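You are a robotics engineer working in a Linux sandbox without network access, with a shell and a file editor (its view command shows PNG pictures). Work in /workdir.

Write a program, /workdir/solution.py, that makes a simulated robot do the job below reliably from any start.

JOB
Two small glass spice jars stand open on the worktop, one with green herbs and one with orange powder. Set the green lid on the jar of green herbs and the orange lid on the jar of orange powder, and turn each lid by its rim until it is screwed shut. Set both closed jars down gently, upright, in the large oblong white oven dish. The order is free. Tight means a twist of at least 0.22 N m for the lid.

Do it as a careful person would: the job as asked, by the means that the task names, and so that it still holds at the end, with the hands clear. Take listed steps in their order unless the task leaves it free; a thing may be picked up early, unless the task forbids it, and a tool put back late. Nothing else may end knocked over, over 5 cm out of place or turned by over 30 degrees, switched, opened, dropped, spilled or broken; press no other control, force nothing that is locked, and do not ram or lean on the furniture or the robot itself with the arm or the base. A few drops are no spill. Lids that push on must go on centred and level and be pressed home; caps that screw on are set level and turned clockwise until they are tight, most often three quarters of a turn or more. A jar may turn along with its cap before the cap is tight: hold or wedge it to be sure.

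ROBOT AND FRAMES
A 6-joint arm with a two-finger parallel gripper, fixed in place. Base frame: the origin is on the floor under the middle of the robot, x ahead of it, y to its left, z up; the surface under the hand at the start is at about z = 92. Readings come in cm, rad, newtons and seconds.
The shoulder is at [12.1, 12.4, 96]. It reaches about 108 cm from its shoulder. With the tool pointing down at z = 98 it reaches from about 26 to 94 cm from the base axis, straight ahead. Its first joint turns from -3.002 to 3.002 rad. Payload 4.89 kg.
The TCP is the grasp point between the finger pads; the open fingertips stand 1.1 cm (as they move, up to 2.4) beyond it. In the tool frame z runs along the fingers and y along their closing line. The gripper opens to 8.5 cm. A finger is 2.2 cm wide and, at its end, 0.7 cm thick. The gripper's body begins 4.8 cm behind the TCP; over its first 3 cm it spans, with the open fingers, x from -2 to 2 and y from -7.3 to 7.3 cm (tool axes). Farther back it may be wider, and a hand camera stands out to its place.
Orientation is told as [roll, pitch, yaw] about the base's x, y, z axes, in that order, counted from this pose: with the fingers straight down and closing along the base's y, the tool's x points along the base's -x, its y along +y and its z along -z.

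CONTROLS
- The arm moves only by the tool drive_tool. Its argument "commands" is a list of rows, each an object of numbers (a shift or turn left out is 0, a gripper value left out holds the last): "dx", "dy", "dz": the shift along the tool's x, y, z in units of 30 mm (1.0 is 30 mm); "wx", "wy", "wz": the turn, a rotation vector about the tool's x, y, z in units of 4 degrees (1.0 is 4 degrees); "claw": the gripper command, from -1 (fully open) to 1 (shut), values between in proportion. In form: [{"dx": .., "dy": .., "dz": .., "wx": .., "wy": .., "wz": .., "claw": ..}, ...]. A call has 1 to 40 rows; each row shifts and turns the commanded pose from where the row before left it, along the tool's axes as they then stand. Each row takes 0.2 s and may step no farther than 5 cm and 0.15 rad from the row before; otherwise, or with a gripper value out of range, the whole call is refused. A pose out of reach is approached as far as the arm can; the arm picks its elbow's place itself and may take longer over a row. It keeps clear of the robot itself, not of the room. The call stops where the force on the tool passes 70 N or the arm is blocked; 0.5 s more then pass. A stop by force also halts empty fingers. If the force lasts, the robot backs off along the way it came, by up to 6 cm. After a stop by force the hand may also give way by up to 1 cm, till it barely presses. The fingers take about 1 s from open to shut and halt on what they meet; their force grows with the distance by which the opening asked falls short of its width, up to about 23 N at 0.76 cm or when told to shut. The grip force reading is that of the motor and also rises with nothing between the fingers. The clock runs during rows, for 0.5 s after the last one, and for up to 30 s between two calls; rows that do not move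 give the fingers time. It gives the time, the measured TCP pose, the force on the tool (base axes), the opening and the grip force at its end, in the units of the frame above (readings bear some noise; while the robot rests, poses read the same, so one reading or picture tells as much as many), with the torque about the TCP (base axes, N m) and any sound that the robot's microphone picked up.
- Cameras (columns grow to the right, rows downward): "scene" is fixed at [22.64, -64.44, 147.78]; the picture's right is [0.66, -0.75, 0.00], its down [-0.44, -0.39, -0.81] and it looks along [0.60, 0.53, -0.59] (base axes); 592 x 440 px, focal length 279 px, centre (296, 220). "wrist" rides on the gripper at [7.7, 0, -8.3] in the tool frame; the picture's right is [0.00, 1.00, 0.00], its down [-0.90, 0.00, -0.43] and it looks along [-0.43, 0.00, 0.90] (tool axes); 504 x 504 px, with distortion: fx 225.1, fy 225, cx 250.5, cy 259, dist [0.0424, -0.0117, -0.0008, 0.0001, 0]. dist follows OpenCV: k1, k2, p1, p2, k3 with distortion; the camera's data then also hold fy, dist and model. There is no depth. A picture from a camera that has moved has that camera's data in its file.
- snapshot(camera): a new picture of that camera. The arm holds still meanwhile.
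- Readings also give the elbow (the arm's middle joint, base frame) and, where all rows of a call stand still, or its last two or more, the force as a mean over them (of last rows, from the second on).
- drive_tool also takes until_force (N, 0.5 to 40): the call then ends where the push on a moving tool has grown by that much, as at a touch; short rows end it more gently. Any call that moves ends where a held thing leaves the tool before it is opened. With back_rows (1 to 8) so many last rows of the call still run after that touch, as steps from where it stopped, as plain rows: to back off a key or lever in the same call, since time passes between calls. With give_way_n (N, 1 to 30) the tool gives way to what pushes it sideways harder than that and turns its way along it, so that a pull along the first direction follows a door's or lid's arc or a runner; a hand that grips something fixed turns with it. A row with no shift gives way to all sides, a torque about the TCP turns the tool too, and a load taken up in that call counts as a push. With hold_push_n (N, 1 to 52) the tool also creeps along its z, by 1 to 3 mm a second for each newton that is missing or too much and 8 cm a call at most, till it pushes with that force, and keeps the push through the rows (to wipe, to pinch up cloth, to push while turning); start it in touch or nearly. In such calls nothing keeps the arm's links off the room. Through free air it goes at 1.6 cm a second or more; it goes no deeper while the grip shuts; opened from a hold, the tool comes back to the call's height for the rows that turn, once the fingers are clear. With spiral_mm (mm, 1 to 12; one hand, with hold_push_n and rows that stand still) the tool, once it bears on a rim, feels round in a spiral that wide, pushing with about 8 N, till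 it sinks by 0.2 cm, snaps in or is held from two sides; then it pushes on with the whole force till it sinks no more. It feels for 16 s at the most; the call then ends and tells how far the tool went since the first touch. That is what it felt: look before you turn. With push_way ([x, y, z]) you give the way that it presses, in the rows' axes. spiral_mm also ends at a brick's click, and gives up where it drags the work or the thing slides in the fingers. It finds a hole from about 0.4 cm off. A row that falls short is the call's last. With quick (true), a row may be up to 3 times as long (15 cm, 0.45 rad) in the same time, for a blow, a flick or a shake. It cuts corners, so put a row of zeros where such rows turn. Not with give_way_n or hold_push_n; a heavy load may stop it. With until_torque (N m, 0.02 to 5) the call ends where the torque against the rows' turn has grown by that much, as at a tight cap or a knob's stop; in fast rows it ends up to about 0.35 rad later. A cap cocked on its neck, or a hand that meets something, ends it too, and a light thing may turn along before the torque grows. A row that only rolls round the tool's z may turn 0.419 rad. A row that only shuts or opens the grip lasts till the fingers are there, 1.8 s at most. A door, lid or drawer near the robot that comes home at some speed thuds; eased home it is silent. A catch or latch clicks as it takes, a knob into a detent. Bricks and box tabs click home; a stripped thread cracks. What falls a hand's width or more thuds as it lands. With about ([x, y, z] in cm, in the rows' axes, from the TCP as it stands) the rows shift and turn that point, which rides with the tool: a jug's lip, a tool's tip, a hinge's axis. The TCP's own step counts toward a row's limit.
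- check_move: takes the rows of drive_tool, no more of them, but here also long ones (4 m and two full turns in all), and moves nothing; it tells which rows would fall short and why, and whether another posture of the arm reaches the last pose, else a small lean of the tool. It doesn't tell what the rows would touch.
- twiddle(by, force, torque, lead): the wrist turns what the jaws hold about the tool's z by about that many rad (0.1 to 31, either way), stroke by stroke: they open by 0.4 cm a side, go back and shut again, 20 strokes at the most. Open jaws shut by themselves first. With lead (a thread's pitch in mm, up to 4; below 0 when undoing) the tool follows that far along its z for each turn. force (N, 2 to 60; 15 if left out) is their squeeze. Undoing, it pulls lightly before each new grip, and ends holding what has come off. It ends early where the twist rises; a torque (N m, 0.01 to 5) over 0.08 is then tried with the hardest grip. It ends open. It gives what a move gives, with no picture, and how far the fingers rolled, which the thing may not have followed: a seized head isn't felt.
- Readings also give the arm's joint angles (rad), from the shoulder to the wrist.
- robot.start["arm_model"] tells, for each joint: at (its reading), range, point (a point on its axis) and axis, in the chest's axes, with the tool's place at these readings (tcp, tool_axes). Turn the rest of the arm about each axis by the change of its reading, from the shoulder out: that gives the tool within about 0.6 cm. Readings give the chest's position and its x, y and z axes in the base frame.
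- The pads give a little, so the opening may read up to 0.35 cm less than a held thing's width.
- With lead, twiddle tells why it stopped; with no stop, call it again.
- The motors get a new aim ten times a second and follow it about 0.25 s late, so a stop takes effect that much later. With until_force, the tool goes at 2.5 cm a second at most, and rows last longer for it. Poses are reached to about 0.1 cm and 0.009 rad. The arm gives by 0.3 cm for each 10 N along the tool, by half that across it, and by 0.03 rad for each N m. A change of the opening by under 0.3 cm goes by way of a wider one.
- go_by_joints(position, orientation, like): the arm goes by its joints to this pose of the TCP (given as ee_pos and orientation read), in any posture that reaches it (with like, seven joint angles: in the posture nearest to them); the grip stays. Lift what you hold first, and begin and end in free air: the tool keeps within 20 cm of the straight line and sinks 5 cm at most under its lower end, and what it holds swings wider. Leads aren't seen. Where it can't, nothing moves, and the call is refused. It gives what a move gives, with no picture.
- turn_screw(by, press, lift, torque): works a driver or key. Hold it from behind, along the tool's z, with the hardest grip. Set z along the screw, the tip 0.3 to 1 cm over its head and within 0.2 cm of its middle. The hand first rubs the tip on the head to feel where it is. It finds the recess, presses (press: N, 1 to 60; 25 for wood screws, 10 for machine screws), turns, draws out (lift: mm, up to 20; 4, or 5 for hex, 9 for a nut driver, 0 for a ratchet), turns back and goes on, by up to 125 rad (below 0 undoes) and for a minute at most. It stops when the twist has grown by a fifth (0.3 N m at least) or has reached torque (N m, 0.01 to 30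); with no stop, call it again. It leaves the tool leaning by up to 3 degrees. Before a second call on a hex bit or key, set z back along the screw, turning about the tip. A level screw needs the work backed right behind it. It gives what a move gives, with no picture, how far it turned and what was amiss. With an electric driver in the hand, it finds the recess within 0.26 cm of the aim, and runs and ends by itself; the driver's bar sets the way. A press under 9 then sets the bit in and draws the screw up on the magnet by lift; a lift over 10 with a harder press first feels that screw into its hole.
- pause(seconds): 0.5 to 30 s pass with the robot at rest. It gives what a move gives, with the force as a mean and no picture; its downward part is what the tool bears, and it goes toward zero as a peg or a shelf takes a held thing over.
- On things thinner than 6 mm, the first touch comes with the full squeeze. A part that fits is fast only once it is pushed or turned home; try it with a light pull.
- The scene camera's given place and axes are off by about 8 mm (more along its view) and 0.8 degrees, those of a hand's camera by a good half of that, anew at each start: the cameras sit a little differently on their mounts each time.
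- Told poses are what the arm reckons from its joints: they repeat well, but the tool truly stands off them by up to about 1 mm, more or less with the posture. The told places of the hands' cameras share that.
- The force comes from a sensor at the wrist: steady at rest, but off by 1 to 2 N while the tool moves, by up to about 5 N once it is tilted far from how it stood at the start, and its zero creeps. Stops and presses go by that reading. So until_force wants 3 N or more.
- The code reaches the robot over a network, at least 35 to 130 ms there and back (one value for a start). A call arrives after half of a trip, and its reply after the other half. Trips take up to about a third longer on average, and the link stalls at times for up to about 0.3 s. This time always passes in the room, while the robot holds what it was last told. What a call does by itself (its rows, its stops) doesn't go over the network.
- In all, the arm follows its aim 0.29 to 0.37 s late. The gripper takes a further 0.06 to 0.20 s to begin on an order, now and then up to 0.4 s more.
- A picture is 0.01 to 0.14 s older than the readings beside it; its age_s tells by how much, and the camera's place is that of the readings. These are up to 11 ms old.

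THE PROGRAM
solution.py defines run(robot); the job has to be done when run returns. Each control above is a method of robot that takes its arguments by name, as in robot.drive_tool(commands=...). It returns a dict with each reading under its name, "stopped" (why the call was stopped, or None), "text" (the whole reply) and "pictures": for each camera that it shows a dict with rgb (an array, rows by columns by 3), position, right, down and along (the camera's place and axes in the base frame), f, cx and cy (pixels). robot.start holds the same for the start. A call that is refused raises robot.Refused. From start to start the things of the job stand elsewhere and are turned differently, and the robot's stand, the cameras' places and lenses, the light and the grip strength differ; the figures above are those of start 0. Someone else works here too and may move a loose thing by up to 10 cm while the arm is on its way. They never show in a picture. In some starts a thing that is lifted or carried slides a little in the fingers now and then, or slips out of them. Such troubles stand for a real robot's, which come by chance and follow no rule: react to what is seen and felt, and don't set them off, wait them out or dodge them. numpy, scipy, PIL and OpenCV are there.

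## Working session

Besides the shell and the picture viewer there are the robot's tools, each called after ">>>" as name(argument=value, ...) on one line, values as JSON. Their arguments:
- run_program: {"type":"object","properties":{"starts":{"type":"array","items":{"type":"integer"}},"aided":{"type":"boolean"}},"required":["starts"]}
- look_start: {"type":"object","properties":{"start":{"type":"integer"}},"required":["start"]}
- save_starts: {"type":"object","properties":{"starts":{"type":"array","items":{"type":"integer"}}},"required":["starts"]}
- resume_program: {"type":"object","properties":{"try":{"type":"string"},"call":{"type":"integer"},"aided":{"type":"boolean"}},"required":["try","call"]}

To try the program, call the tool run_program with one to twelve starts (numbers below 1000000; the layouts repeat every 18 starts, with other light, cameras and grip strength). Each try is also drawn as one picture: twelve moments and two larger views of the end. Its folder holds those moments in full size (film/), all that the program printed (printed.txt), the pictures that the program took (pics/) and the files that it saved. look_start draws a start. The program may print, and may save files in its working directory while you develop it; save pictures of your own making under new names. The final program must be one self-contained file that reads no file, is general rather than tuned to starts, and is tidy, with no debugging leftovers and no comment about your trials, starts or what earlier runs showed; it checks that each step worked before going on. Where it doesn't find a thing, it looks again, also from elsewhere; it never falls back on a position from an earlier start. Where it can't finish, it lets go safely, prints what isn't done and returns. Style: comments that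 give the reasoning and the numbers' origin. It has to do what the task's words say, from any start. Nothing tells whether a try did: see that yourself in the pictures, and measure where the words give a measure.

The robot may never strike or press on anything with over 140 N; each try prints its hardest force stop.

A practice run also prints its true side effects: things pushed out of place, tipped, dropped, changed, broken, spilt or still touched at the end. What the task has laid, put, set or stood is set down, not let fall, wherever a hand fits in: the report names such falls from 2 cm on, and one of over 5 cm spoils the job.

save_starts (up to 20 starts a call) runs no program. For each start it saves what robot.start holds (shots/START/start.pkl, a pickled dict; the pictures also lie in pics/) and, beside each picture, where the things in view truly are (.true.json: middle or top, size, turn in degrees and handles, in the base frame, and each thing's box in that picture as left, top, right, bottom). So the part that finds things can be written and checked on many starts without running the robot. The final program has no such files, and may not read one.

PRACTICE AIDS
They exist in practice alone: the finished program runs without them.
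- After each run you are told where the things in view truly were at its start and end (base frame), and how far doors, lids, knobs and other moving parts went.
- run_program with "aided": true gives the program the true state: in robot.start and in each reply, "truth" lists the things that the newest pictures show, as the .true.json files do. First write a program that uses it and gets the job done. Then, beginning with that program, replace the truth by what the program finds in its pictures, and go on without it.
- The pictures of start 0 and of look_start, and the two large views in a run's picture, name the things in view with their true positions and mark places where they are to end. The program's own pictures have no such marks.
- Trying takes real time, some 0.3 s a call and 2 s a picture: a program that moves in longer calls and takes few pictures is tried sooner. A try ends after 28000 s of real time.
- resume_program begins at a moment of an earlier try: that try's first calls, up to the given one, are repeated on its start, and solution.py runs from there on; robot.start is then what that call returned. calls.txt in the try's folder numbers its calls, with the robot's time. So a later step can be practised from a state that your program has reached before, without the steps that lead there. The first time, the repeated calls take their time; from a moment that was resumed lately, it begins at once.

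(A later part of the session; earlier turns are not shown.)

```bash
cd /workdir && wc -l src.py && sed -n 1,330p src.py
```

```text
1461 src.py
"""Screw the lids on two spice jars and stand both jars in the oven dish.

The hand camera surveys the worktop, and the wood grain in its pictures corrects its mount.
Each thing is looked at again from close by before it is touched. A lid is seated by touch, run
down and tightened while the hand presses the jar on the worktop; where that holds too little,
the jar is braced on the dish as well. What slips from the fingers is found and set upright.

Units are cm, rad, N and N m, in the base frame unless a comment says otherwise.
"""
import itertools
from dataclasses import dataclass, field, replace

import cv2
import numpy as np
from scipy import ndimage
from scipy.optimize import least_squares, minimize
from scipy.spatial import cKDTree
from scipy.spatial.transform import Rotation

UP = np.array([0.0, 0.0, 1.0])
ANY_WAY, LEVEL_WAYS = np.eye(3), np.eye(3)[:2]

# ---- The things, as measured ---------------------------------------------------------------
TABLE = 92.0
LID_RADIUS, LID_HEIGHT = 1.95, 1.8
JAR_RADIUS, JAR_HEIGHT = 2.15, 10.0
FILL_LEVEL = 6.5        # above the foot: here the contents show all round, over the label
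BORE_RADIUS = 1.4       # the disc of contents that is seen through the neck
SEATED = 9.8            # above the foot: the middle of a lid that rests on the thread's start
CLOSED = 9.5            # the same after three quarters of a turn
RIM_STEP = 1.1          # a lid that stands on the glass rim is this much higher than a seated one
PITCH = 0.4
JAR_WEIGHT = 1.3
DISH_HALF = np.array([15.25, 11.0])     # outside of the rim, without the handles
DISH_HANDLE = 17.5
DISH_RIM, DISH_FLOOR = TABLE + 6.0, TABLE + 0.6
CLUTTER_TOP = TABLE + 13.0              # what isn't recognised is taken to be as tall as a jug
CLUTTER_OVERHANG = 5.0                  # and to have a handle that stands out over its foot

# Colours as directions in the plane of log(R/G) and log(G/B), counted from the worktop's own
# colour so that the light's cast drops out: from and to in degrees, and the least strength.
TINTS = {'orange lid': (25, 60, 0.33), 'orange powder': (60, 92, 0.35),
         'green herbs': (95, 132, 0.2), 'green lid': (132, 185, 0.26)}

# ---- The robot, from its description and arm_model -----------------------------------------
SHOULDER = np.array([6.0, 0.0, 96.0])   # on the first joint's axis
SIDE_OFFSET, WRIST_LINK, TOOL_LENGTH = 13.3, 10.0, 24.2
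SPAN = 81.0             # upper arm and forearm make 81.7; the elbow is to stay a little bent
WORK_SPAN = 79.5        # more bend where the hand has to press and turn
ROLL_LIMIT = 2.95       # the last joint ends at 3.05
WOUND_BACK = -2.6       # from here one clockwise stroke gives over three quarters of a turn
CAMERA_ARM = 7.7        # the hand camera stands this far out along the tool's x
FULL_OPENING = 8.5
TIP, PAD_HALF = 2.26, 1.1   # fingertips beyond the TCP at a jar's width; half a pad's width
PINCH = 1.3             # things are held this far beyond the TCP, near the pads' ends
PAD_GIVE = 0.35         # the opening reads up to this much less than what is held
DEEP_SLIDE = 4.0        # from a jar's middle to its lid
TOUCH = 4.0             # twice what the force reading is off by while the tool moves

TIGHT = 0.22
PROOF = TIGHT + 0.035   # a stop by torque goes by the reading's peaks, which stand out this far
MAX_PUSH = 42.0         # holds a jar against 0.29 N m; more would only strain the thread
STRONG_GRIP = 31.0      # from this grip force on, the pads pass on that much of a push


class Setback(Exception):
    """A step didn't work; the scene is looked at anew and the step is tried again."""


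class Stuck(Exception):
    """There is no point in trying this jar again."""


# ============================================================================================
# Geometry
# ============================================================================================

def unit(vector):
    return vector / np.linalg.norm(vector)


def heading(angle):
    """Level unit vectors at these angles about the vertical."""
    return np.stack([np.cos(angle), np.sin(angle), np.zeros_like(angle)], -1)


def at_height(point, z):
    return np.array([point[0], point[1], z])


def level_distance(a, b):
    return np.linalg.norm((a - b)[..., :2], axis=-1)


def bearing(point):
    return np.arctan2(point[1] - SHOULDER[1], point[0] - SHOULDER[0])


def wrap(angle):
    return (angle + np.pi) % (2 * np.pi) - np.pi


def grid(middle, reach, cell):
    """A level square of points round middle, indexed by x and y."""
    steps = np.arange(-reach, reach + cell / 2, cell)
    x, y = np.meshgrid(steps, steps, indexing='ij')
    return middle + np.stack([x, y, np.zeros_like(x)], -1)


def cylinder(centre, axis, radius, height, rings=2, count=48):
    """Points on rings of a cylinder, from end to end."""
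    across = unit(np.cross(axis, np.eye(3)[np.argmin(np.abs(axis))]))
    turn = np.linspace(0, 2 * np.pi, count, endpoint=False)[:, None]
    ring = radius * (np.cos(turn) * across + np.sin(turn) * np.cross(axis, across))
    return np.concatenate([centre + ring + s * axis
                           for s in np.linspace(-height / 2, height / 2, rings)])


@dataclass(frozen=True, eq=False)
class Pose:
    """A pose of the TCP with a level closing line. The yaw isn't wrapped, so that it also tells
    how far the wrist is wound. A lean below 0 points the fingers along the yaw's heading."""
    position: np.ndarray
    yaw: float
    lean: float = 0.0

    @property
    def axes(self):
        return tool_axes([0.0, self.lean, self.yaw])

    def at(self, z):
        return replace(self, position=at_height(self.position, z))

    def shifted(self, shift):
        return replace(self, position=self.position + shift)

    def line_to(self, goal, step, turn):
        """Poses up to goal, at most step and turn apart."""
        shift, spin, tip = goal.position - self.position, goal.yaw - self.yaw, goal.lean - self.lean
        count = int(np.ceil(max(np.linalg.norm(shift) / step, np.hypot(spin, tip) / turn, 1)))
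        return [Pose(self.position + s * shift, self.yaw + s * spin, self.lean + s * tip)
                for s in np.arange(1, count + 1) / count]

    def posture(self):
        """The span from shoulder to wrist, the last joint's angle and the two wrist housings."""
        axes = self.axes
        wrist = self.position - TOOL_LENGTH * axes[:, 2]
        radius = max(level_distance(wrist, SHOULDER), SIDE_OFFSET)
        swing = bearing(wrist) - np.arcsin(SIDE_OFFSET / radius)
        side = heading(swing + np.pi / 2)
        link = unit(np.cross(axes[:, 2], side))
        knuckle = wrist - WRIST_LINK * link
        forearm_end = knuckle - SIDE_OFFSET * side
        roll = np.arctan2(link @ axes[:, 1], -link @ axes[:, 0])
        roll += 2 * np.pi * round((swing - self.yaw - roll) / (2 * np.pi))
        return np.linalg.norm(forearm_end - SHOULDER), roll, [knuckle, forearm_end]

    def reachable(self, span=SPAN):
        needed, roll, _ = self.posture()
        return needed <= span and abs(roll) <= ROLL_LIMIT

    def pulled_in(self):
        """This pose, drawn toward the robot as far as the arm's length asks."""
        pose = self
        while pose.posture()[0] > SPAN and level_distance(pose.position, SHOULDER) > 30:
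            pose = pose.shifted(-0.25 * heading(bearing(pose.position)))
        return pose


def tool_axes(orientation):
    return Rotation.from_euler('xyz', orientation).as_matrix() * [-1, 1, -1]


def yaw_for_roll(point, roll):
    """The yaw at which an upright tool over point has its last joint at roll."""
    return bearing(point) - np.arcsin(SIDE_OFFSET / level_distance(point, SHOULDER)) - roll


def all_yaws(point):
    return yaw_for_roll(point, np.linspace(-2.8, 2.8, 29))


@dataclass(eq=False)
class Thing:
    """A lid or a jar. Its axis points to its top; its tint shows best at mark along that axis."""
    name: str
    tint: str
    radius: float
    height: float
    mark: float
    centre: np.ndarray = None
    axis: np.ndarray = field(default_factory=UP.copy)
    fallen: bool = False    # it has slipped, and where and how it lies is still to be seen

    @property
    def spot(self):
        return self.centre + self.mark * self.axis

    @property
    def tilt(self):
        return np.arccos(np.clip(self.axis[2], -1, 1))

    @property
    def half_extent(self):
        """How far it reaches above and below its centre."""
        return self.height / 2 * abs(self.axis[2]) + self.radius * np.sin(self.tilt)

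    def settle(self):
        """At rest on a level surface its axis is either upright or level."""
        self.axis = unit(self.axis * (UP if abs(self.axis[2]) > 0.7 else 1 - UP))

    def points(self):
        return cylinder(self.centre, self.axis, self.radius, self.height,
                        int(self.height) + 2, 16)


class Lid(Thing):
    def __init__(self, colour):
        super().__init__(f'{colour} lid', f'{colour} lid', LID_RADIUS, LID_HEIGHT, 0.0)
        self.top_known = True   # after a fall it isn't known which side is up


class Jar(Thing):
    def __init__(self, contents, lid):
        super().__init__(f'jar of {contents}', contents, JAR_RADIUS, JAR_HEIGHT,
                         FILL_LEVEL - JAR_HEIGHT / 2)
        self.contents, self.lid = contents, lid
        self.lidded = False     # its lid rests on it
        self.turned = 0.0       # how far the lid has been turned since it was seated
        self.closed = False     # the thread has bitten
        self.tightened = False  # all that can be done to tighten it has been done
        self.tight = False      # and the lid was felt to take the torque
        self.shoved = 0.0       # how far the dish has given way to it
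        self.placed = False     # it was set down in the dish, and didn't fall into it

    @property
    def lid_level(self):
        return CLOSED if self.closed else max(SEATED - PITCH * self.turned / (2 * np.pi), CLOSED)

    def count_lid(self, lidded):
        """Count the lid on top as part of the jar, which is then known by its colour, or not."""
        foot = self.centre - self.height / 2 * UP
        self.lidded = lidded
        self.tint, self.height, level = ((self.lid.tint, CLOSED + LID_HEIGHT / 2, CLOSED) if lidded
                                         else (self.contents, JAR_HEIGHT, FILL_LEVEL))
        self.centre, self.mark = foot + self.height / 2 * UP, level - self.height / 2
        self.lid.centre, self.lid.axis = foot + SEATED * UP, UP


@dataclass(eq=False)
class Dish:
    """The oven dish; u runs along it and v across it."""
    centre: np.ndarray
    angle: float

    def world(self, uv, z):
        uv = np.asarray(uv, float)
        return (at_height(self.centre, z) + uv[..., :1] * heading(self.angle)
                + uv[..., 1:] * heading(self.angle + np.pi / 2))

    def local(self, points):
        return (points - self.centre) @ heading(self.angle + np.array([0, np.pi / 2])).T

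    def covers(self, points, margin=0.0):
        return np.all(np.abs(self.local(points)) < DISH_HALF + margin, -1)

    def points(self):
        """Its walls, which flare by 1.5 cm from the floor to the rim, and its handles."""
        uv = grid(np.zeros(3), DISH_HANDLE, 0.5)[..., :2].reshape(-1, 2)
        inside = np.min(DISH_HALF - np.abs(uv), 1)
        wall = uv[(inside >= -0.25) & (inside < 1.1)]
        handles = uv[(np.abs(uv[:, 0]) > DISH_HALF[0]) & (np.abs(uv[:, 1]) < 7)]
        return np.concatenate([self.world(wall, z) for z in np.arange(DISH_RIM, TABLE, -1.5)]
                              + [self.world(handles, DISH_RIM)])


# ============================================================================================
# Seeing
# ============================================================================================

class View:
    """A picture of the hand camera. mount is shared by all views: the shift and the rotation
    vector, in the camera's axes, by which the camera truly stands off its told place."""

    def __init__(self, picture, mount):
        self.mount = mount
        self.told_place = np.array(picture['position'], float)
        self.told_axes = np.array([picture[key] for key in ('right', 'down', 'along')], float).T
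        self.focal = np.array([picture['f'], picture['fy']])
        self.middle = np.array([picture['cx'], picture['cy']]) - 0.5    # to pixel centres
        self.distortion = picture['dist']
        # Logarithms make shade and exposure an offset; the 10 tames the grain of dark pixels.
        rgb = cv2.GaussianBlur(np.asarray(picture['rgb'], np.float32), (0, 0), 0.7)
        self.log = np.log(rgb + 10)
        self.bright = self.log.mean(2)
        self.chroma = -np.diff(self.log, axis=2)
        self.clear = np.ones_like(self.bright)
        self.balance(grid(at_height(self.told_place, TABLE), 20, 1))

    def balance(self, table_points):
        """Count brightness and colour from the worktop's, and mask the hand, which is black."""
        seen = table_points[self.sample(self.clear, table_points) > 0.99]
        if len(seen) > 50:
            self.bright -= np.median(self.sample(self.bright, seen))
            self.chroma -= np.median(self.sample(self.chroma, seen), 0)
        black = (self.bright < -0.75) & (np.linalg.norm(self.chroma, axis=2) < 0.33)
        labels, _ = ndimage.label(ndimage.binary_opening(black, np.ones((3, 3))))
        hand = black & np.isin(labels, labels[-2][labels[-2] > 0])     # it enters from below
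        self.clear = 1 - cv2.dilate(np.float32(hand), np.ones((7, 7)))

    def hide(self, points):
        cv2.fillConvexPoly(self.clear, cv2.convexHull(np.int32(self.project(points))), 0)

    def camera(self, mount=None):
        mount = self.mount if mount is None else mount
        return (self.told_place + self.told_axes @ mount[:3],
                self.told_axes @ Rotation.from_rotvec(mount[3:]).as_matrix())

    def project(self, points):
        place, axes = self.camera()
        local = (points - place) @ axes
        x, y = (local[..., i] / np.maximum(local[..., 2], 0.01) for i in (0, 1))
        k1, k2, p1, p2, _ = self.distortion
        r2 = np.minimum(x * x + y * y, 3.0)     # the polynomial holds within the picture only
        scale = 1 + k1 * r2 + k2 * r2 * r2
        bent = np.stack([x * scale + 2 * p1 * x * y + p2 * (r2 + 2 * x * x),
                         y * scale + 2 * p2 * x * y + p1 * (r2 + 2 * y * y)], -1)
        return np.clip(bent * self.focal + self.middle, -2000, 2000)

    def sample(self, image, points):
```

```bash
cd /workdir && sed -n 330,720p src.py
```

```text
    def sample(self, image, points):
        """The image's values where these points appear, 0 outside of it."""
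        pixels = np.float32(self.project(points))
        if pixels.ndim == 2:
            return self.sample(image, points[None])[0]
        return cv2.remap(image, pixels, None, cv2.INTER_LINEAR)

    def mask(self, tint):
        low, high, strength = TINTS[tint]
        angle = np.degrees(np.arctan2(self.chroma[..., 1], self.chroma[..., 0])) % 360
        mask = ((angle >= low) & (angle < high) & (self.bright > -1.3)
                & (np.linalg.norm(self.chroma, axis=2) > strength))
        return np.float32(ndimage.binary_fill_holes(mask))     # glare may bleach a lid's top

    def grain(self, plane):
        """The fine texture on a grid of the worktop, 0 where the hand is in the way."""
        flat = self.sample(self.bright, plane)
        seen = cv2.erode(self.sample(self.clear, plane), np.ones((11, 11))) > 0.99
        return seen * (cv2.GaussianBlur(flat, (0, 0), 0.7) - cv2.GaussianBlur(flat, (0, 0), 3))


# All that the hand can look at, in cells of about one pixel's size from survey height.
MAP_MIDDLE, MAP_REACH, MAP_CELL = np.array([50.0, -15.0, TABLE]), 75, 0.25
MAP = grid(MAP_MIDDLE, MAP_REACH, MAP_CELL)
CELLS = MAP[::4, ::4]


def calibrate(views, mount):
    """Correct mount in place, till the worktop's grain falls on the same spots in all views."""
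    probes = np.float32(np.mgrid[10:len(MAP) - 10:10, 10:len(MAP) - 10:10].reshape(2, -1).T)

    def rays(view, cells):
        place, axes = view.camera()
        return view, (MAP[0, 0] + MAP_CELL * np.c_[cells[:, ::-1], np.zeros(len(cells))]
                      - place) @ axes

    def landing(view, directions, guess):
        place, axes = view.camera(guess)
        directions = directions @ axes.T
        return place[:2] + directions[:, :2] * (TABLE - place[2]) / directions[:, 2:]

    # The told mount may be off by 2 cm between two views; a second round works within 0.5 cm.
    for levels, slack in ((1, 8), (0, 2)):
        grains = [np.uint8(np.clip(128 + 800 * view.grain(MAP), 0, 255)) for view in views]
        matches = []
        for i, j in itertools.combinations(range(len(views)), 2):
            flow = dict(winSize=(19, 19), maxLevel=levels, minEigThreshold=1e-3)
            there, found, _ = cv2.calcOpticalFlowPyrLK(grains[i], grains[j], probes, None, **flow)
            back, returned, _ = cv2.calcOpticalFlowPyrLK(grains[j], grains[i], there, None, **flow)
            good = ((found & returned)[:, 0] > 0) & (np.linalg.norm(back - probes, axis=1) < 0.3)
            good &= np.linalg.norm(there - probes, axis=1) < slack
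            matches.append((rays(views[i], probes[good]), rays(views[j], there[good])))
        mount[:] = least_squares(
            lambda guess: np.concatenate([(landing(*a, guess) - landing(*b, guess)).ravel()
                                          for a, b in matches] + [0.1 * guess]),
            mount, loss='cauchy', f_scale=0.06, x_scale=[1, 1, 1, 0.02, 0.02, 0.02]).x


def bare_worktop(views):
    """Two masks on MAP, in 1 cm cells: where the views agree on a grain of the colour of wood,
    and where at least two of them have a free sight."""
    grains = [np.clip(view.grain(MAP), -0.04, 0.04) for view in views]
    power = [cv2.blur(grain * grain, (11, 11)) for grain in grains]
    agreement, pairs = np.zeros((2, *MAP.shape[:2]))
    for i, j in itertools.combinations(range(len(views)), 2):
        both = (grains[i] != 0) & (grains[j] != 0)
        agreement += both * (cv2.blur(grains[i] * grains[j], (11, 11))
                             / np.sqrt(np.abs(power[i] * power[j]) + 1e-12))
        pairs += both
    matched = cv2.blur(agreement, (7, 7)) > 0.3 * cv2.blur(pairs, (7, 7)) + 1e-6
    # White and grey things have a fifth less red to their blue than the wood has.
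    warmth = sum(view.sample(view.chroma.sum(2) * view.clear, MAP) for view in views)
    seen = sum(view.sample(view.clear, MAP) for view in views)
    wooden = cv2.blur(warmth / np.maximum(seen, 1), (9, 9)) > -0.14
    bare = ndimage.binary_opening(matched & wooden, np.ones((7, 7)))
    return bare[::4, ::4], pairs[::4, ::4] > 0


def vote(views, tint, around, reach, levels):
    """Where a patch of this tint and of a lid's size lies within reach of around, at one of the
    levels, by the agreement of the views; None if there is none."""
    masks = [view.mask(tint) * view.clear for view in views]
    planes = np.array([grid(at_height(around, z), reach, 0.4) for z in levels])
    scores = []
    for plane in planes:
        hits = sum(view.sample(mask, plane) for view, mask in zip(views, masks))
        seen = sum(view.sample(view.clear, plane) for view in views)
        share = hits / np.maximum(seen, (len(views) + 1) // 2)
        # A 2.8 cm square less a 9 cm one: a bowl of the same colour scores nothing.
        scores.append(cv2.blur(share, (7, 7)) - cv2.blur(share, (23, 23)))
    scores = np.array(scores) * (level_distance(planes, SHOULDER) < 102)    # the arm's reach
    if scores.max() < 0.25:
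        return None
    labels, _ = ndimage.label(scores > 0.8 * scores.max())
    return planes[labels == labels.flat[scores.argmax()]].mean(0)


def fit_lid(views, tint, centre, axis, leeway, tilt_leeway=0.0):
    """Fit a lid's outline to the patch of its tint in each view. The rows of leeway are the shifts
    by which the centre may stray. Gives the centre, the axis and the misfit in pixels."""
    directions = heading(np.linspace(0, 2 * np.pi, 24, endpoint=False))[:, :2].T

    def rims(middle, top):      # it is a little tapered, and its top edge is rounded
        return np.concatenate([cylinder(middle + level * top, top, radius, 0, 1)
                               for level, radius in ((-0.9, 1.92), (0.7, 1.88), (0.9, 1.7))])

    outlines = []
    for view in views:
        labels, _ = ndimage.label(ndimage.binary_opening(view.mask(tint), np.ones((2, 2))))
        expected = np.zeros(labels.shape, np.uint8)
        cv2.fillConvexPoly(expected, cv2.convexHull(np.int32(view.project(rims(centre, axis)))), 1)
        overlap = np.bincount(labels[expected > 0], minlength=2)[1:]
        if overlap.max() > 0.1 * expected.sum():
            pixels = np.argwhere(labels == overlap.argmax() + 1)[:, ::-1]
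            outlines.append((view, (pixels @ directions).max(0) + 0.3))
    if not outlines:
        return centre, axis, np.inf

    def placed(change):
        return centre + change[3:] @ leeway, unit(axis + change[:3] * tilt_leeway)

    def misses(change):
        points = rims(*placed(change))
        return np.concatenate([(view.project(points) @ directions).max(0) - extent
                               for view, extent in outlines])

    change = np.zeros(3 + len(leeway))
    for tolerance in (4.0, 1.0):    # the second round disregards what is hidden or merged
        change = least_squares(lambda c: np.r_[tolerance * np.arctan(misses(c) / tolerance), c],
                               change).x
    return *placed(change), np.median(np.abs(misses(change)))


def fit_bore(view, tint, spot):
    """The middle of the contents' disc, seen from above through the neck; None if not round."""
    low, high, _ = TINTS[tint]
    strength = view.chroma @ np.float32(heading(np.radians(low + high) / 2)[:2])
    spokes = heading(np.linspace(0, 2 * np.pi, 48, endpoint=False))
    radii = np.arange(0.4, 2.2, 0.02)
    for _ in range(4):
        profiles = view.sample(strength, spot + spokes[:, None] * radii[:, None])
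        halfway = (np.median(profiles[:, :10]) + np.median(profiles.min(1))) / 2
        edges = radii[np.argmax(profiles < halfway, 1)]
        fit = least_squares(lambda c: spokes[:, :2] @ c[:2] + c[2] - edges, [0, 0, BORE_RADIUS],
                            loss='cauchy', f_scale=0.05)
        spot = spot + at_height(fit.x, 0)
    return spot if abs(fit.x[2] - BORE_RADIUS) < 0.2 and np.median(np.abs(fit.fun)) < 0.06 else None


def rim_contrast(views, dish):
    """How much brighter the views are just inside the dish's outline than just outside it, from
    -1 to 1, and how many points of the outline they show."""
    sides = ([((u, s * DISH_HALF[1]), (0, s)) for u in np.arange(-12, 13) for s in (-1, 1)]
             + [((s * DISH_HANDLE, v), (s, 0)) for v in np.arange(-4, 4.1, 0.5) for s in (-1, 1)])
    edge, outward = np.array(sides, float).transpose(1, 0, 2)
    pairs = dish.world([edge - 0.3 * outward, edge + 0.3 * outward], DISH_RIM - 0.1)
    total = count = 0.0
    for view in views:
        inner, outer = view.sample(view.bright, pairs)
        seen = view.sample(view.clear, pairs).min(0)
        total += seen @ np.tanh((inner - outer) / 0.25)
        count += seen.sum()
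    return total / max(count, 1), count


def find_dish(views):
    """The dish, by a white oblong of its size with a sharp rim; None if there is none."""
    plane = CELLS + (DISH_RIM - 1 - TABLE) * UP
    white = seen = 0
    for view in views:
        # Porcelain is brighter than wood and, even in the shade, less red.
        whiteness = np.clip((view.bright - 3 * view.chroma[..., 0] - 0.25) / 0.15, -1, 1)
        white = white + view.sample(whiteness * view.clear, plane)
        seen = seen + view.sample(view.clear, plane)
    white = np.float32(white / np.maximum(seen, 1))
    patch, guesses = grid(np.zeros(3), 22, 1), []
    for angle in np.radians(np.arange(0, 180, 6)):
        shape = Dish(np.zeros(3), angle)
        template = np.float32(2 * shape.covers(patch) - 1) * shape.covers(patch, 5)
        score = cv2.filter2D(white, -1, template, borderType=cv2.BORDER_CONSTANT)
        guesses.append((score.max(), angle, plane.reshape(-1, 3)[score.argmax()]))
    _, angle, centre = max(guesses, key=lambda guess: guess[0])

    def placed(change):     # the turn is counted in cm at the handles
        return Dish(Dish(centre, angle).world(change[:2], 0), angle + change[2] / DISH_HANDLE)

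    def cost(change):
        return -rim_contrast(views, placed(change))[0]

    # The white patch is vaguest along the dish, where the handles blur its ends.
    along, across = np.arange(-4.8, 4.9, 0.6), np.arange(-1.8, 1.9, 0.6)
    start = np.array(min(itertools.product(along, across, across), key=cost))
    simplex = start + np.r_[np.zeros((1, 3)), 0.4 * np.eye(3)]
    best = minimize(cost, start, method='Nelder-Mead',
                    options=dict(initial_simplex=simplex, xatol=0.02))
    return placed(best.x) if -best.fun > 0.55 else None


def clutter_and_room(bare, seen):
    """Points that fill whatever else stands on the worktop, and the points of the worktop that
    lie 6 cm or more within its edges."""
    # A round part of the map is used, lest its border be taken for an edge of the worktop.
    wood = CELLS[bare & (level_distance(CELLS, MAP_MIDDLE) < MAP_REACH)]

    def edge(angle):
        """The straight line across this heading that has most wood before it and least beyond:
        about how long it is, and how far the cells lie within it."""
        along = (wood - MAP_MIDDLE) @ heading(angle)
        counts, bounds = np.histogram(along, np.arange(-MAP_REACH, MAP_REACH + 7))
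        bands = np.convolve(counts, np.ones(3) / 3, 'valid')
        length = bands[:-3] - 2 * bands[3:]
        return length.max(), bounds[length.argmax() + 3] - (CELLS - MAP_MIDDLE) @ heading(angle)

    # The worktop's edges are square to each other, and beyond them is the floor. A side that
    # shows over less than 25 cm is hidden or out of sight.
    sides = max(([edge(angle) for angle in np.radians(np.arange(first, 360, 90))]
                 for first in range(90)), key=lambda edges: sum(e[0] for e in edges))
    inside = np.min([np.where(length > 25, depth, np.inf) for length, depth in sides], 0)
    foreign = ndimage.binary_opening((inside > 1) & seen & ~bare, np.ones((4, 4)))
    foreign = CELLS[ndimage.distance_transform_edt(~foreign) <= CLUTTER_OVERHANG]
    columns = [foreign + (z - TABLE) * UP for z in np.arange(CLUTTER_TOP, TABLE, -2.0)]
    return np.concatenate(columns), CELLS[(inside > 6) & ndimage.binary_dilation(bare, None, 4)]


# ============================================================================================
# Moving
# ============================================================================================

@dataclass(eq=False)
class Grasp:
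    """How a thing sits in the fingers: its centre in the tool's axes, and its pitch about the
    closing line less the tool's lean."""
    thing: Thing
    offset: np.ndarray
    tilt: float
    firm: bool = True       # False once it has slid by more than can be gauged

    def centre(self, pose):
        return pose.position + pose.axes @ self.offset

    def axis(self, pose):
        pitch = pose.lean + self.tilt
        return np.sin(pitch) * heading(pose.yaw) + np.cos(pitch) * UP

    def pose(self, centre, yaw, pitch=0.0):
        """The tool's pose that brings the thing to this centre and pitch."""
        pose = Pose(centre, yaw, wrap(pitch - self.tilt))
        return pose.shifted(-pose.axes @ self.offset)


class Arm:
    def __init__(self, robot):
        self.robot, self.reading, self.grasp = robot, robot.start, None
        self.twist_zero = 0.0

    @property
    def pose(self):
        _, lean, yaw = self.reading['orientation']
        yaw += 2 * np.pi * round((self.reading['joint angles'][0] - self.roll - yaw) / (2 * np.pi))
        return Pose(np.array(self.reading['ee_pos'], float), yaw, lean)

    @property
    def roll(self):
        return self.reading['joint angles'][-1]

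    @property
    def opening(self):
        return self.reading['opening']

    @property
    def squeeze(self):
        return self.reading['finger_force']

    @property
    def twist(self):
        """The torque against a clockwise turn of the upright hand."""
        return self.reading['moment'][2] - self.twist_zero

    def drive(self, rows, **options):
        """Run rows; True if the force or torque that was asked for ended them."""
        try:
            self.reading = self.robot.drive_tool(commands=rows, **options)
        except self.robot.Refused as refusal:
            raise Setback(f'a move was refused: {refusal}') from refusal
        if self.squeeze < 1 and abs(self.pose.lean) < 0.05:     # the sensor's zero creeps
            self.twist_zero += self.twist / 4
        if self.grasp:
            thing = self.grasp.thing
            thing.centre, thing.axis = self.grasp.centre(self.pose), self.grasp.axis(self.pose)
            if self.opening < thing.radius or 'left the tool' in (self.reading['stopped'] or ''):
                self.grasp, thing.fallen = None, True
                raise Setback(f'the {thing.name} slipped out of the fingers')
            if self.grasp.firm and self.opening < 2 * thing.radius - PAD_GIVE:
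                self.mistrust()
        if self.reading['stopped'] and not {'until_force', 'until_torque'} & set(options):
            raise Setback(f"the arm was stopped: {self.reading['stopped']}")
        return bool(self.reading['stopped'])

    def slid(self, distance):
        """Note that the held thing sits this much lower in the fingers than was thought."""
        self.grasp.offset = self.grasp.offset - self.pose.axes.T @ (distance * UP)

    def mistrust(self):
        """The held thing has slid far down. Till it is set down, it is taken to hang by its top."""
        self.slid(DEEP_SLIDE)
        self.grasp.firm = False
        raise Setback(f'the {self.grasp.thing.name} has slid in the fingers')

    def move(self, goal, step=None, **options):
        """Go straight to goal, by step a row: 20 cm/s with empty fingers, else 12."""
        while True:
            path = self.pose.line_to(goal, step or (2.5 if self.grasp else 4.0), 0.12)
            position, axes = self.pose.position, tool_axes(self.reading['orientation'])
            rows = []
            for pose in path[:40]:
                shift = axes.T @ (pose.position - position) / 3
                turn = np.degrees(Rotation.from_matrix(axes.T @ pose.axes).as_rotvec()) / 4
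                rows.append(dict(zip(('dx', 'dy', 'dz', 'wx', 'wy', 'wz'),
                                     np.r_[shift, turn].tolist())))
                position, axes = pose.position, pose.axes
            stopped = self.drive(rows, **options)
            if stopped or len(path) <= 40:
                return stopped

    def feel(self, goal):
        """Creep toward goal; True on a touch. At 0.75 cm/s the arm's lag adds some 7 N."""
        return self.move(goal, 0.15, until_force=TOUCH)

    def approach(self, goal):
        """Go to goal through what should be free air, and back off if it isn't."""
        start = self.pose
        if self.move(goal, 0.5, until_force=1.5 * TOUCH):
            self.move(start)
            raise Setback('something was in the way')

    def weigh(self, pose, times=3):
        """The mean load on the hand at pose. The sensor's zero differs by up to 1 N between a rise
        and a descent, and by 0.3 N from one descent to the next, so the hand comes down anew for
        each reading."""
        loads = []
        for _ in range(times):
            self.move(pose.shifted(0.6 * UP), 1.0)
            self.move(pose, 0.3)
            self.drive([{}] * 4)
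            loads.append(-self.reading['mean force'][2])
        return np.mean(loads)

    def bears_jar(self, pose, before, expected):
        """Whether the load at pose is a jar's weight more than before. One reading is enough
        to confirm what is expected; it takes four clear ones to refute it."""
        if (self.weigh(pose, 1) - before > JAR_WEIGHT / 2) == expected:
            return expected
        return self.weigh(pose, 4) - before > JAR_WEIGHT * (1 / 3 if expected else 2 / 3)

    def open(self, width):
        self.grasp = None
        if abs(self.opening - width) > 0.2:
            self.drive([{'claw': 1 - 2 * width / FULL_OPENING}])

    def grip(self, radius):
        """Shut the fingers on something round, which is up to 0.4 cm wider if it leans."""
        self.drive([{'claw': 1.0}])
        if not -PAD_GIVE < self.opening - 2 * radius < 0.45:
            raise Setback(f'the fingers closed to {self.opening:.1f} cm, not {2 * radius:.1f}')

    def balls(self, pose, opening):
        """Centres and radii of balls round the wrist, the hand, its camera and what it holds.
        The first two are the pads' ends."""
        half = opening / 2
        local = [(0, side * y, z, r) for y, z, r in (
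            (half + 0.3, PINCH, 1.1), (half + 0.7, -0.8, 1.4), (half + 1.7, -3.2, 1.7),
            (5.4, -6.3, 2.0)) for side in (-1, 1)]
        local += [(0, 0, -8, 3.8), (0, 0, -13, 4), (0, 0, -19, 4.5), (0, 0, -TOOL_LENGTH, 6),
                  (-4.8, 0, -11, 2.3)] + [(CAMERA_ARM, y, -9, 2) for y in (-2, 2)]
        local = np.array(local)
        centres = [pose.position + local[:, :3] @ pose.axes.T, pose.posture()[2]]
        radii = [local[:, 3], [6.5, 6.5]]
        if self.grasp:
            thing = self.grasp.thing
            centres.append(cylinder(self.grasp.centre(pose), self.grasp.axis(pose),
                                    thing.radius, thing.height, 4, 8))
            radii.append(np.zeros(32))
        return np.concatenate(centres), np.concatenate(radii)


# ============================================================================================
# The job
# ============================================================================================

# Survey stations as distance and bearing from the shoulder, and yaw less bearing. The camera's
# wide side lies along the arm; looking both ways across it shows the mount's error twice over.
```

```bash
cd /workdir && sed -n 720,1110p src.py
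```

```text
# wide side lies along the arm; looking both ways across it shows the mount's error twice over.
SURVEY = [(64, 0.15, -1.4), (68, -0.2, -1.4), (64, -0.6, -1.4), (66, -0.45, 0.0),
          (64, -0.95, 1.4), (68, -0.6, 1.4), (64, -0.25, 1.4)]
WIDER_SURVEY = [(62, 0.3, 1.4), (55, 0.7, 0.7), (42, 0.0, 0.0), (42, -0.8, 0.0),
                (58, -1.4, -0.7), (62, -1.0, -1.4)]
SURVEY_HEIGHT = TABLE + 32
SEARCH_HEIGHT = TABLE + 26
CLOSE_HEIGHT = TABLE + 15.2     # the fingertips, or a held lid, just clear all that stands about
MARGIN = 2.0                    # round the moving hand; it also covers a slide in the fingers
HOVER = MARGIN + 0.5            # under what is carried: more than a slide that goes unnoticed
SPARE = 2.4                     # the fingers open by this much more than a thing is wide
REGRIP_OPENING = 2 * LID_RADIUS + 1.6
MAX_LEAN = np.radians(50)       # beyond this the hand's camera or its body meets the worktop

# A lid drops over the neck within about 0.1 cm; these shifts cover 0.4 cm round the first try.
HOPS = [np.zeros(3)] + [radius * heading(angle) for radius, count in ((0.15, 6), (0.3, 10))
                        for angle in np.linspace(0, 2 * np.pi, count, endpoint=False)]

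# Strokes as the push, in shares of the grip force, degrees a row, and rows. The worktop holds a
# jar against 0.0068 N m for each N of push, and the pads pass on about 1.4 times the grip force.
# Short brisk strokes take a lid further than a steady turn under the same push.
BRISK_STROKES = [(share, 23, 2) for share in (1.1, 1.25, 1.3, 1.4, 1.45)]
BRACED_STROKES = [(1.3, 23, 2), (1.4, 23, 2), (1.35, 12, 8), (1.45, 23, 2)]
PROVING_STROKE = (1.35, 6, 10)
CLING = (0.35, 0.85)    # with the pads sunk this far, a lid's top edge is near their middle
SHOVE = 0.15        # the arm gives this much for 10 N across: it keeps the dish at its slide
DISH_SHIFT = 1.3    # for each jar; the dish has to end within 5 cm of its place


class Job:
    def __init__(self, robot):
        self.robot, self.arm = robot, Arm(robot)
        self.mount = np.zeros(6)
        self.camera_offset = np.array([CAMERA_ARM, 0.0, 0.0])
        self.jars = [Jar('orange powder', Lid('orange')), Jar('green herbs', Lid('green'))]
        self.dish = None
        self.clutter = self.room = np.empty((0, 3))
        self.blocked = []       # places where something unseen was in the way

    @property
    def loose(self):
        """The things that have been found and stand or lie about."""
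        things = self.jars + [jar.lid for jar in self.jars if not jar.lidded]
        held = self.arm.grasp and self.arm.grasp.thing
        return [thing for thing in things if thing.centre is not None and thing is not held]

    def ground(self, point):
        return DISH_FLOOR if self.dish and self.dish.covers(point) else TABLE

    # ---- Finding the way -------------------------------------------------------------------

    def obstacles(self, without=()):
        parts = [thing for thing in self.loose + [self.dish] if thing and thing not in without]
        return cKDTree(np.concatenate([self.clutter] + [part.points() for part in parts]))

    def gap(self, pose, obstacles, opening=None):
        """The least distance between the hand at pose and anything else. The pads and what they
        hold are meant to go down to the worktop, so their distance from that doesn't count."""
        centres, radii = self.arm.balls(pose, opening or self.arm.opening)
        over_table = (centres[:, 2] - radii - TABLE)[2:][radii[2:] > 0]
        return min(np.min(obstacles.query(centres)[0] - radii), over_table.min() + 1)

    def travel(self, goal):
        """Up, across and down to goal, no higher than needed: what slips then falls least."""
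        start, obstacles = self.arm.pose, self.obstacles()
        lowest = max(start.position[2], goal.position[2])
        for z in lowest + np.arange(25):
            first, last = start.at(z).pulled_in(), goal.at(z).pulled_in()
            gaps = np.array([self.gap(pose, obstacles)
                             for pose in [first] + first.line_to(last, 1.0, 0.15)])
            # Out of a tight place, and into one, it is enough that the gap widens steadily.
            ramp = 0.1 * np.arange(len(gaps))
            if np.all(gaps >= np.minimum(gaps[0] + ramp, gaps[-1] + ramp[::-1]).clip(max=MARGIN)):
                break
        if z > start.position[2] + 0.3:
            self.arm.move(first)
        self.arm.move(last)
        if goal.position[2] >= CLOSE_HEIGHT - 0.1 and z > goal.position[2] + 0.3:
            self.arm.move(goal)
        elif np.linalg.norm(goal.position - last.position) > 0.3:
            self.arm.approach(goal)

    def rise(self, z):
        pose = self.arm.pose
        if pose.position[2] < z:
            self.arm.move(pose.at(z).pulled_in())

    def free_spots(self, near, farthest=72):
        """Places with room for the open hand all round, the nearest first. They lie where the
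        arm reaches with ease and off the line on which the dish would be loaded."""
        spots = self.room[np.all(np.round(self.room[:, :2]) % 3 == 0, 1)]     # one in 3 by 3 cm
        away = level_distance(spots, SHOULDER)
        spots = spots[(away > 45) & (away < farthest) & ~self.dish.covers(spots)]
        room = cKDTree(self.obstacles().data[:, :2]).query(spots[:, :2])[0]
        # Each cm that is missing from 9 cm of room counts like 10 cm more of the way.
        return spots[np.argsort(level_distance(spots, near) + 10 * np.maximum(9 - room, 0))[:16]]

    # ---- Looking ---------------------------------------------------------------------------

    def snapshot(self):
        view = View(self.robot.snapshot(camera='wrist')['pictures']['wrist'], self.mount)
        if len(self.room):
            view.balance(self.room[~self.dish.covers(self.room, 4)])
        pose = self.arm.pose
        self.camera_offset = pose.axes.T @ (view.camera()[0] - pose.position)
        if self.arm.grasp:
            self.gauge(view)
            view.hide(self.arm.grasp.thing.points())
        return view

    def look(self, for_dish=False):
        """A new view, with all that has been moved since the last one put right. Unless the dish
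        is what matters, it is trusted where the view shows too little of its rim."""
        view, pose = self.snapshot(), self.arm.pose
        for thing in self.loose:
            patch = grid(thing.spot, 1.0, 0.5)
            if (view.sample(view.clear, grid(thing.spot, 3, 1)).min() > 0.99
                    and view.sample(view.mask(thing.tint), patch).mean() < 0.1):
                spot = vote([view], thing.tint, thing.spot, 14, [thing.spot[2]])
                if spot is not None:
                    thing.centre = thing.centre + spot - thing.spot
        contrast, count = rim_contrast([view], self.dish)
        if contrast < 0.45 and (for_dish or count > 30):
            self.search_dish()
            self.travel(pose)
        return view

    def gauge(self, view):
        """Measure how a held lid, or the lid of a held jar, sits in the fingers."""
        grasp, pose = self.arm.grasp, self.arm.pose
        thing = grasp.thing
        if not grasp.firm or (isinstance(thing, Jar) and not thing.lidded):
            return
        # One view tells depth poorly, so the height is kept unless the outline's size speaks
        # against that, as it does from a slide of 0.3 cm on. A slide is most likely straight down.
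        slide = np.array([UP, 0.05 * pose.axes[:, 1]])
        for leeway, tolerance in ((LEVEL_WAYS, 0.9), (slide, 1.2), (ANY_WAY, 1.2)):
            spot, _, misfit = fit_lid([view], thing.tint, thing.spot, thing.axis, leeway)
            if misfit < tolerance:
                grasp.offset = grasp.offset + pose.axes.T @ (spot - thing.spot)
                thing.centre = grasp.centre(pose)
                return

    def visit(self, stations):
        """Views from these survey stations."""
        views = []
        for distance, angle, twist in stations:
            place = at_height(SHOULDER + distance * heading(angle), SURVEY_HEIGHT)
            self.travel(Pose(place, angle + twist))
            views.append(self.snapshot())
        return views

    def survey(self):
        """Correct the camera's mount, find all the things and map what else stands about."""
        self.arm.open(FULL_OPENING)
        views = self.visit(SURVEY)
        calibrate(views, self.mount)
        things = self.jars + [jar.lid for jar in self.jars]
        for more in ([], WIDER_SURVEY):
            views += self.visit(more)
            bare, _ = bare_worktop(views)
            for view in views:
                view.balance(CELLS[bare])
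            self.dish = self.dish or find_dish(views)
            for thing in things:
                level = TABLE + thing.height / 2
                spot = vote(views, thing.tint, MAP_MIDDLE, MAP_REACH, [level + thing.mark])
                if spot is not None:
                    thing.centre = at_height(spot, level)
            if self.dish and len(self.loose) == len(things):
                break
        if self.dish is None:
            raise Stuck('the oven dish was not found')
        for view, part in itertools.product(views, self.loose + [self.dish]):
            view.hide(part.points())
        self.clutter, self.room = clutter_and_room(*bare_worktop(views))
        # From one height alone a shift of the camera is hard to tell from a tilt.
        close = self.look_round(self.free_spots(self.arm.pose.position)[0], CLOSE_HEIGHT)
        calibrate(views[:len(SURVEY)] + close, self.mount)

    def look_round(self, point, z=SEARCH_HEIGHT):
        """Three views of a place from above. Rolling the wrist alone moves the camera by 13 cm,
        enough to tell heights."""
        views, rolls = [], [-2.1, 0.0, 2.1]
        for roll in rolls if self.arm.roll < 0 else rolls[::-1]:
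            self.travel(Pose(at_height(point, z), yaw_for_roll(point, roll)).pulled_in())
            views.append(self.snapshot())
        return views

    def search_dish(self):
        """Find the dish anew, from views that show it whole: a part of its rim fits anywhere
        along that side."""
        dish = (find_dish(self.look_round(self.dish.centre))
                or find_dish(self.visit(SURVEY + WIDER_SURVEY)))
        if dish is None:
            raise Stuck('the oven dish was not found')
        self.dish = dish

    def search(self, thing):
        """Find a thing that isn't where it was, and how it stands or lies: first near its last
        place, then all over the worktop."""
        if thing.centre is not None and self.locate(self.look_round(thing.centre), thing):
            return
        views = self.visit(SURVEY + WIDER_SURVEY)
        spot = vote(views, thing.tint, MAP_MIDDLE, MAP_REACH, TABLE + np.arange(1, 11, 1.5))
        if spot is not None:
            thing.centre = spot
        if spot is None or not self.locate(self.look_round(spot), thing):
            raise Stuck(f'the {thing.name} was not found')

    def locate(self, views, thing):
        """Take a thing's place, height and axis from several views; False if they don't show it."""
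        levels = TABLE + np.arange(0.8, 12, 0.8)
        spot = vote(views, thing.tint, thing.centre, 24, levels)
        if spot is None:
            return False
        axis = UP
        if isinstance(thing, Lid):
            guesses = [UP, *heading(np.radians([0, 45, 90, 135]))]
            spot, axis, _ = min((fit_lid(views, thing.tint, spot, guess, ANY_WAY, 0.3)
                                 for guess in guesses), key=lambda fit: fit[2])
            axis = UP if abs(axis[2]) > 0.7 else unit(at_height(axis, 0))
            thing.top_known &= not thing.fallen or spot[2] > TABLE + SEATED - 1
        elif thing.lidded:
            spot, _, _ = fit_lid(views, thing.tint, spot, UP, ANY_WAY, 0.5)
            rise = (spot[2] - self.ground(spot) - JAR_RADIUS) / (CLOSED - JAR_RADIUS)
            if rise < 0.85:
                body = vote(views, thing.contents, spot, 9, levels)
                if body is None:
                    return False
                rise = rise if rise > 0.15 else 0.0     # its top may rest on the dish's rim
                axis = unit(at_height(spot - body, 0)) * np.sqrt(1 - rise ** 2) + rise * UP
                spot, _, _ = fit_lid(views, thing.tint, spot, axis, ANY_WAY)
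        elif spot[2] - self.ground(spot) < 4:
            if vote(views, thing.lid.tint, spot, 7, levels) is None:
                raise Stuck(f'the open {thing.name} has fallen over')
            thing.count_lid(True)       # a seated lid stays on in a fall
            return self.locate(views, thing)
        thing.axis, thing.fallen = axis, False
        thing.centre = spot - thing.mark * axis
        resting = self.ground(thing.centre) + thing.half_extent
        if thing.centre[2] < resting + (1.0 if isinstance(thing, Lid) else 3.0):
            thing.centre = at_height(thing.centre, resting)
        return True

    def vantage(self, point, yaw):
        """A pose, with about this yaw, that has the camera straight above point."""
        poses = [Pose(at_height(point, CLOSE_HEIGHT), y) for y in [yaw, *all_yaws(point)]]
        poses = [pose.shifted(-at_height(pose.axes @ self.camera_offset, 0)) for pose in poses]
        return min((pose for pose in poses if pose.reachable(np.inf)), key=lambda pose:
                   abs(pose.yaw - yaw) + 5 * max(pose.posture()[0] - SPAN, 0)).pulled_in()

    def pinpoint(self, view, thing):
        """Where one view shows the thing's spot, and whether its outline could be fitted."""
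        spot = vote([view], thing.tint, thing.spot, 13, [thing.spot[2]])
        if spot is None:
            return None, False
        if isinstance(thing, Jar) and not thing.lidded:
            bore = fit_bore(view, thing.tint, spot)
            return (spot, False) if bore is None else (bore, True)
        fitted, _, misfit = fit_lid([view], thing.tint, spot, thing.axis, LEVEL_WAYS)
        return (fitted, True) if misfit < 1.5 else (spot, False)

    def find(self, thing, yaw):
        """Measure a thing's place from straight above, where its height doesn't matter."""
        for _ in range(5):
            aim = thing.spot
            self.travel(self.vantage(aim, yaw))
            spot, fitted = self.pinpoint(self.look(), thing)
            if spot is None:
                self.search(thing)
                continue
            thing.centre = thing.centre + spot - thing.spot
            if level_distance(spot, aim) < (1.0 if fitted else 0.35):
                return
        raise Setback(f'the {thing.name} could not be made out')

    # ---- Picking and putting ---------------------------------------------------------------

    def grasp_pose(self, thing, yaw, lean):
        """The pads' lowest corner stays 0.2 cm above what the thing rests on. A jar is held over
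        its middle, low enough for a slide to be harmless."""
        drop = (TIP - PINCH) * np.cos(lean) + PAD_HALF * abs(np.sin(lean)) + 0.2
        # A lid on its edge is held where the pads will clear the worktop once it lies flat.
        along = 0.6 if isinstance(thing, Jar) else drop - LID_HEIGHT / 2
        pinch = thing.centre + along * thing.axis
        pinch[2] = max(pinch[2], thing.centre[2] - thing.half_extent + drop)
        pose = Pose(pinch, yaw, lean)
        return pose.shifted(-PINCH * pose.axes[:, 2])

    @staticmethod
    def above(pose, thing):
        """pose, raised till the fingertips are 1.2 cm over the thing."""
        lowest = TIP * np.cos(pose.lean) + PAD_HALF * abs(np.sin(pose.lean))
        return pose.at(thing.centre[2] + thing.half_extent + lowest + 1.2)

    def plan_grasp(self, thing):
        """The roomiest grasp in reach. An upright thing is taken from straight above where that
        can be done. Any other is taken with a lean that leaves room to lean as far the other
        way, which turns it by a quarter."""
        yaws = all_yaws(thing.centre)
        if np.sin(thing.tilt) > 0.2:     # the closing line has to cross its axis
            along = np.arctan2(thing.axis[1], thing.axis[0]) + np.pi * np.arange(-2, 3)
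            yaws = along[(along > yaws.min() - 0.5) & (along < yaws.max() + 0.5)]
        obstacles, options = self.obstacles([thing]), []
        for yaw in yaws:
            pitch = np.arctan2(thing.axis @ heading(yaw), thing.axis[2])
            wanted = np.array([pitch / 2] if abs(pitch) < 2 else [-np.pi / 4, np.pi / 4])
            for lean in [*wanted, *np.radians([0, -15, 15, -30, 30])]:
                pose = self.grasp_pose(thing, yaw, lean)
                if pose.reachable() and self.above(pose, thing).reachable():
                    gap = self.gap(pose, obstacles, 2 * thing.radius + SPARE)
                    miss = np.min(np.abs(wanted - lean))
                    options.append((-min(gap, 2.5) + 3 * max(0.3 - gap, 0) + 2 * (miss > 0.01)
                                    + miss + 0.08 * abs(yaw - self.arm.pose.yaw), pose))
        if not options:
            raise Stuck(f'the {thing.name} is out of reach')
        return min(options, key=lambda option: option[0])[1]

    def pick(self, thing):
        """Lift a thing a little; True if a jar's weight came along."""
        self.arm.open(2 * thing.radius + SPARE)
        for _ in range(3):
            self.find(thing, self.plan_grasp(thing).yaw)
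            pose, found = self.plan_grasp(thing), thing.spot
            self.travel(self.above(pose, thing))
            if thing.tilt > 0.3:    # from here a lying jar may hide its own lid
                break
            # A last look: it may have been moved meanwhile. Seen askew, the contents of an open
            # jar seem up to 2 cm off.
            spot, fitted = self.pinpoint(self.look(), thing)
            if spot is not None and level_distance(spot, found) < (0.7 if fitted else 2.2):
                break
        else:
            raise Setback(f'the {thing.name} does not stay where it was seen')
        self.arm.approach(pose)
        empty = self.arm.weigh(pose)
        self.arm.grip(thing.radius)
        held = self.arm.pose
        pitch = np.arctan2(thing.axis @ heading(pose.yaw), thing.axis[2])
        offset = held.axes.T @ (thing.centre - held.position) * [1, 0, 1]   # the pads centre it
        self.arm.grasp = Grasp(thing, offset, wrap(pitch - pose.lean))
        heavy = self.arm.bears_jar(pose.shifted(MARGIN * UP), empty, isinstance(thing, Jar))
        if isinstance(thing, Jar) and not heavy:    # it has stayed on its foot
            self.arm.mistrust()
        return heavy

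    def plan_put(self, spots):
        """A pose that rests the held thing on one of the spots, the earlier the better, and as
        near to upright as the tool's lean allows."""
        grasp, obstacles, options = self.arm.grasp, self.obstacles(), []
        pitch = next(p for p in (0, np.pi / 2, -np.pi / 2, np.pi)
                     if abs(wrap(p - grasp.tilt)) <= MAX_LEAN)
        thing = grasp.thing
        level = thing.radius if abs(np.sin(pitch)) > 0.5 else thing.height / 2
        for rank, spot in enumerate(spots):
            blocked = sum(max(6 - level_distance(spot, place), 0) for place in self.blocked)
            for yaw in all_yaws(spot):
                pose = grasp.pose(at_height(spot, self.ground(spot) + level), yaw, pitch)
                # What isn't upright yet needs room for the leaning hand that will turn it.
                poses = [pose, replace(pose, lean=np.sign(pitch) * np.pi / 4)] if pitch else [pose]
                if all(p.reachable() and p.at(CLOSE_HEIGHT).reachable() for p in poses):
                    gap = min(self.gap(p, obstacles, 2 * thing.radius + SPARE) for p in poses)
                    options.append((-min(gap, 2.5) + 3 * max(0.3 - gap, 0) + 0.1 * rank + blocked
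                                    + 0.2 * abs(yaw - self.arm.pose.yaw), pose))
        if not options:
            raise Setback(f'there is no place in reach for the {thing.name}')
        return min(options, key=lambda option: option[0])[1]

    def put(self, spots):
        """Set the held thing down on one of the spots, and take the hand off it."""
        thing, pose = self.arm.grasp.thing, self.plan_put(spots)
        try:
            self.travel(pose.shifted(HOVER * UP))
        except Setback:
            if self.arm.grasp:
                self.blocked.append(pose.position)
            raise
        self.lower(pose.shifted(-(1.0 + DEEP_SLIDE) * UP))
        if isinstance(thing, Jar) and self.round_lid(thing):    # it has slid down that far
            self.loosen(thing)
        self.arm.open(2 * thing.radius + SPARE)
        thing.settle()
        thing.centre = at_height(thing.centre, self.ground(thing.centre) + thing.half_extent)
        self.arm.move(self.above(replace(pose, position=self.arm.pose.position), thing), 1.5)

    def lower(self, lowest):
        """Lower what is held till it rests. A second touch at the same height shows that the
        first was no jolt of the sensor."""
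        touches = [np.inf]
        while len(touches) < 5 and (len(touches) < 3 or touches[-2] - touches[-1] > 0.15):
```

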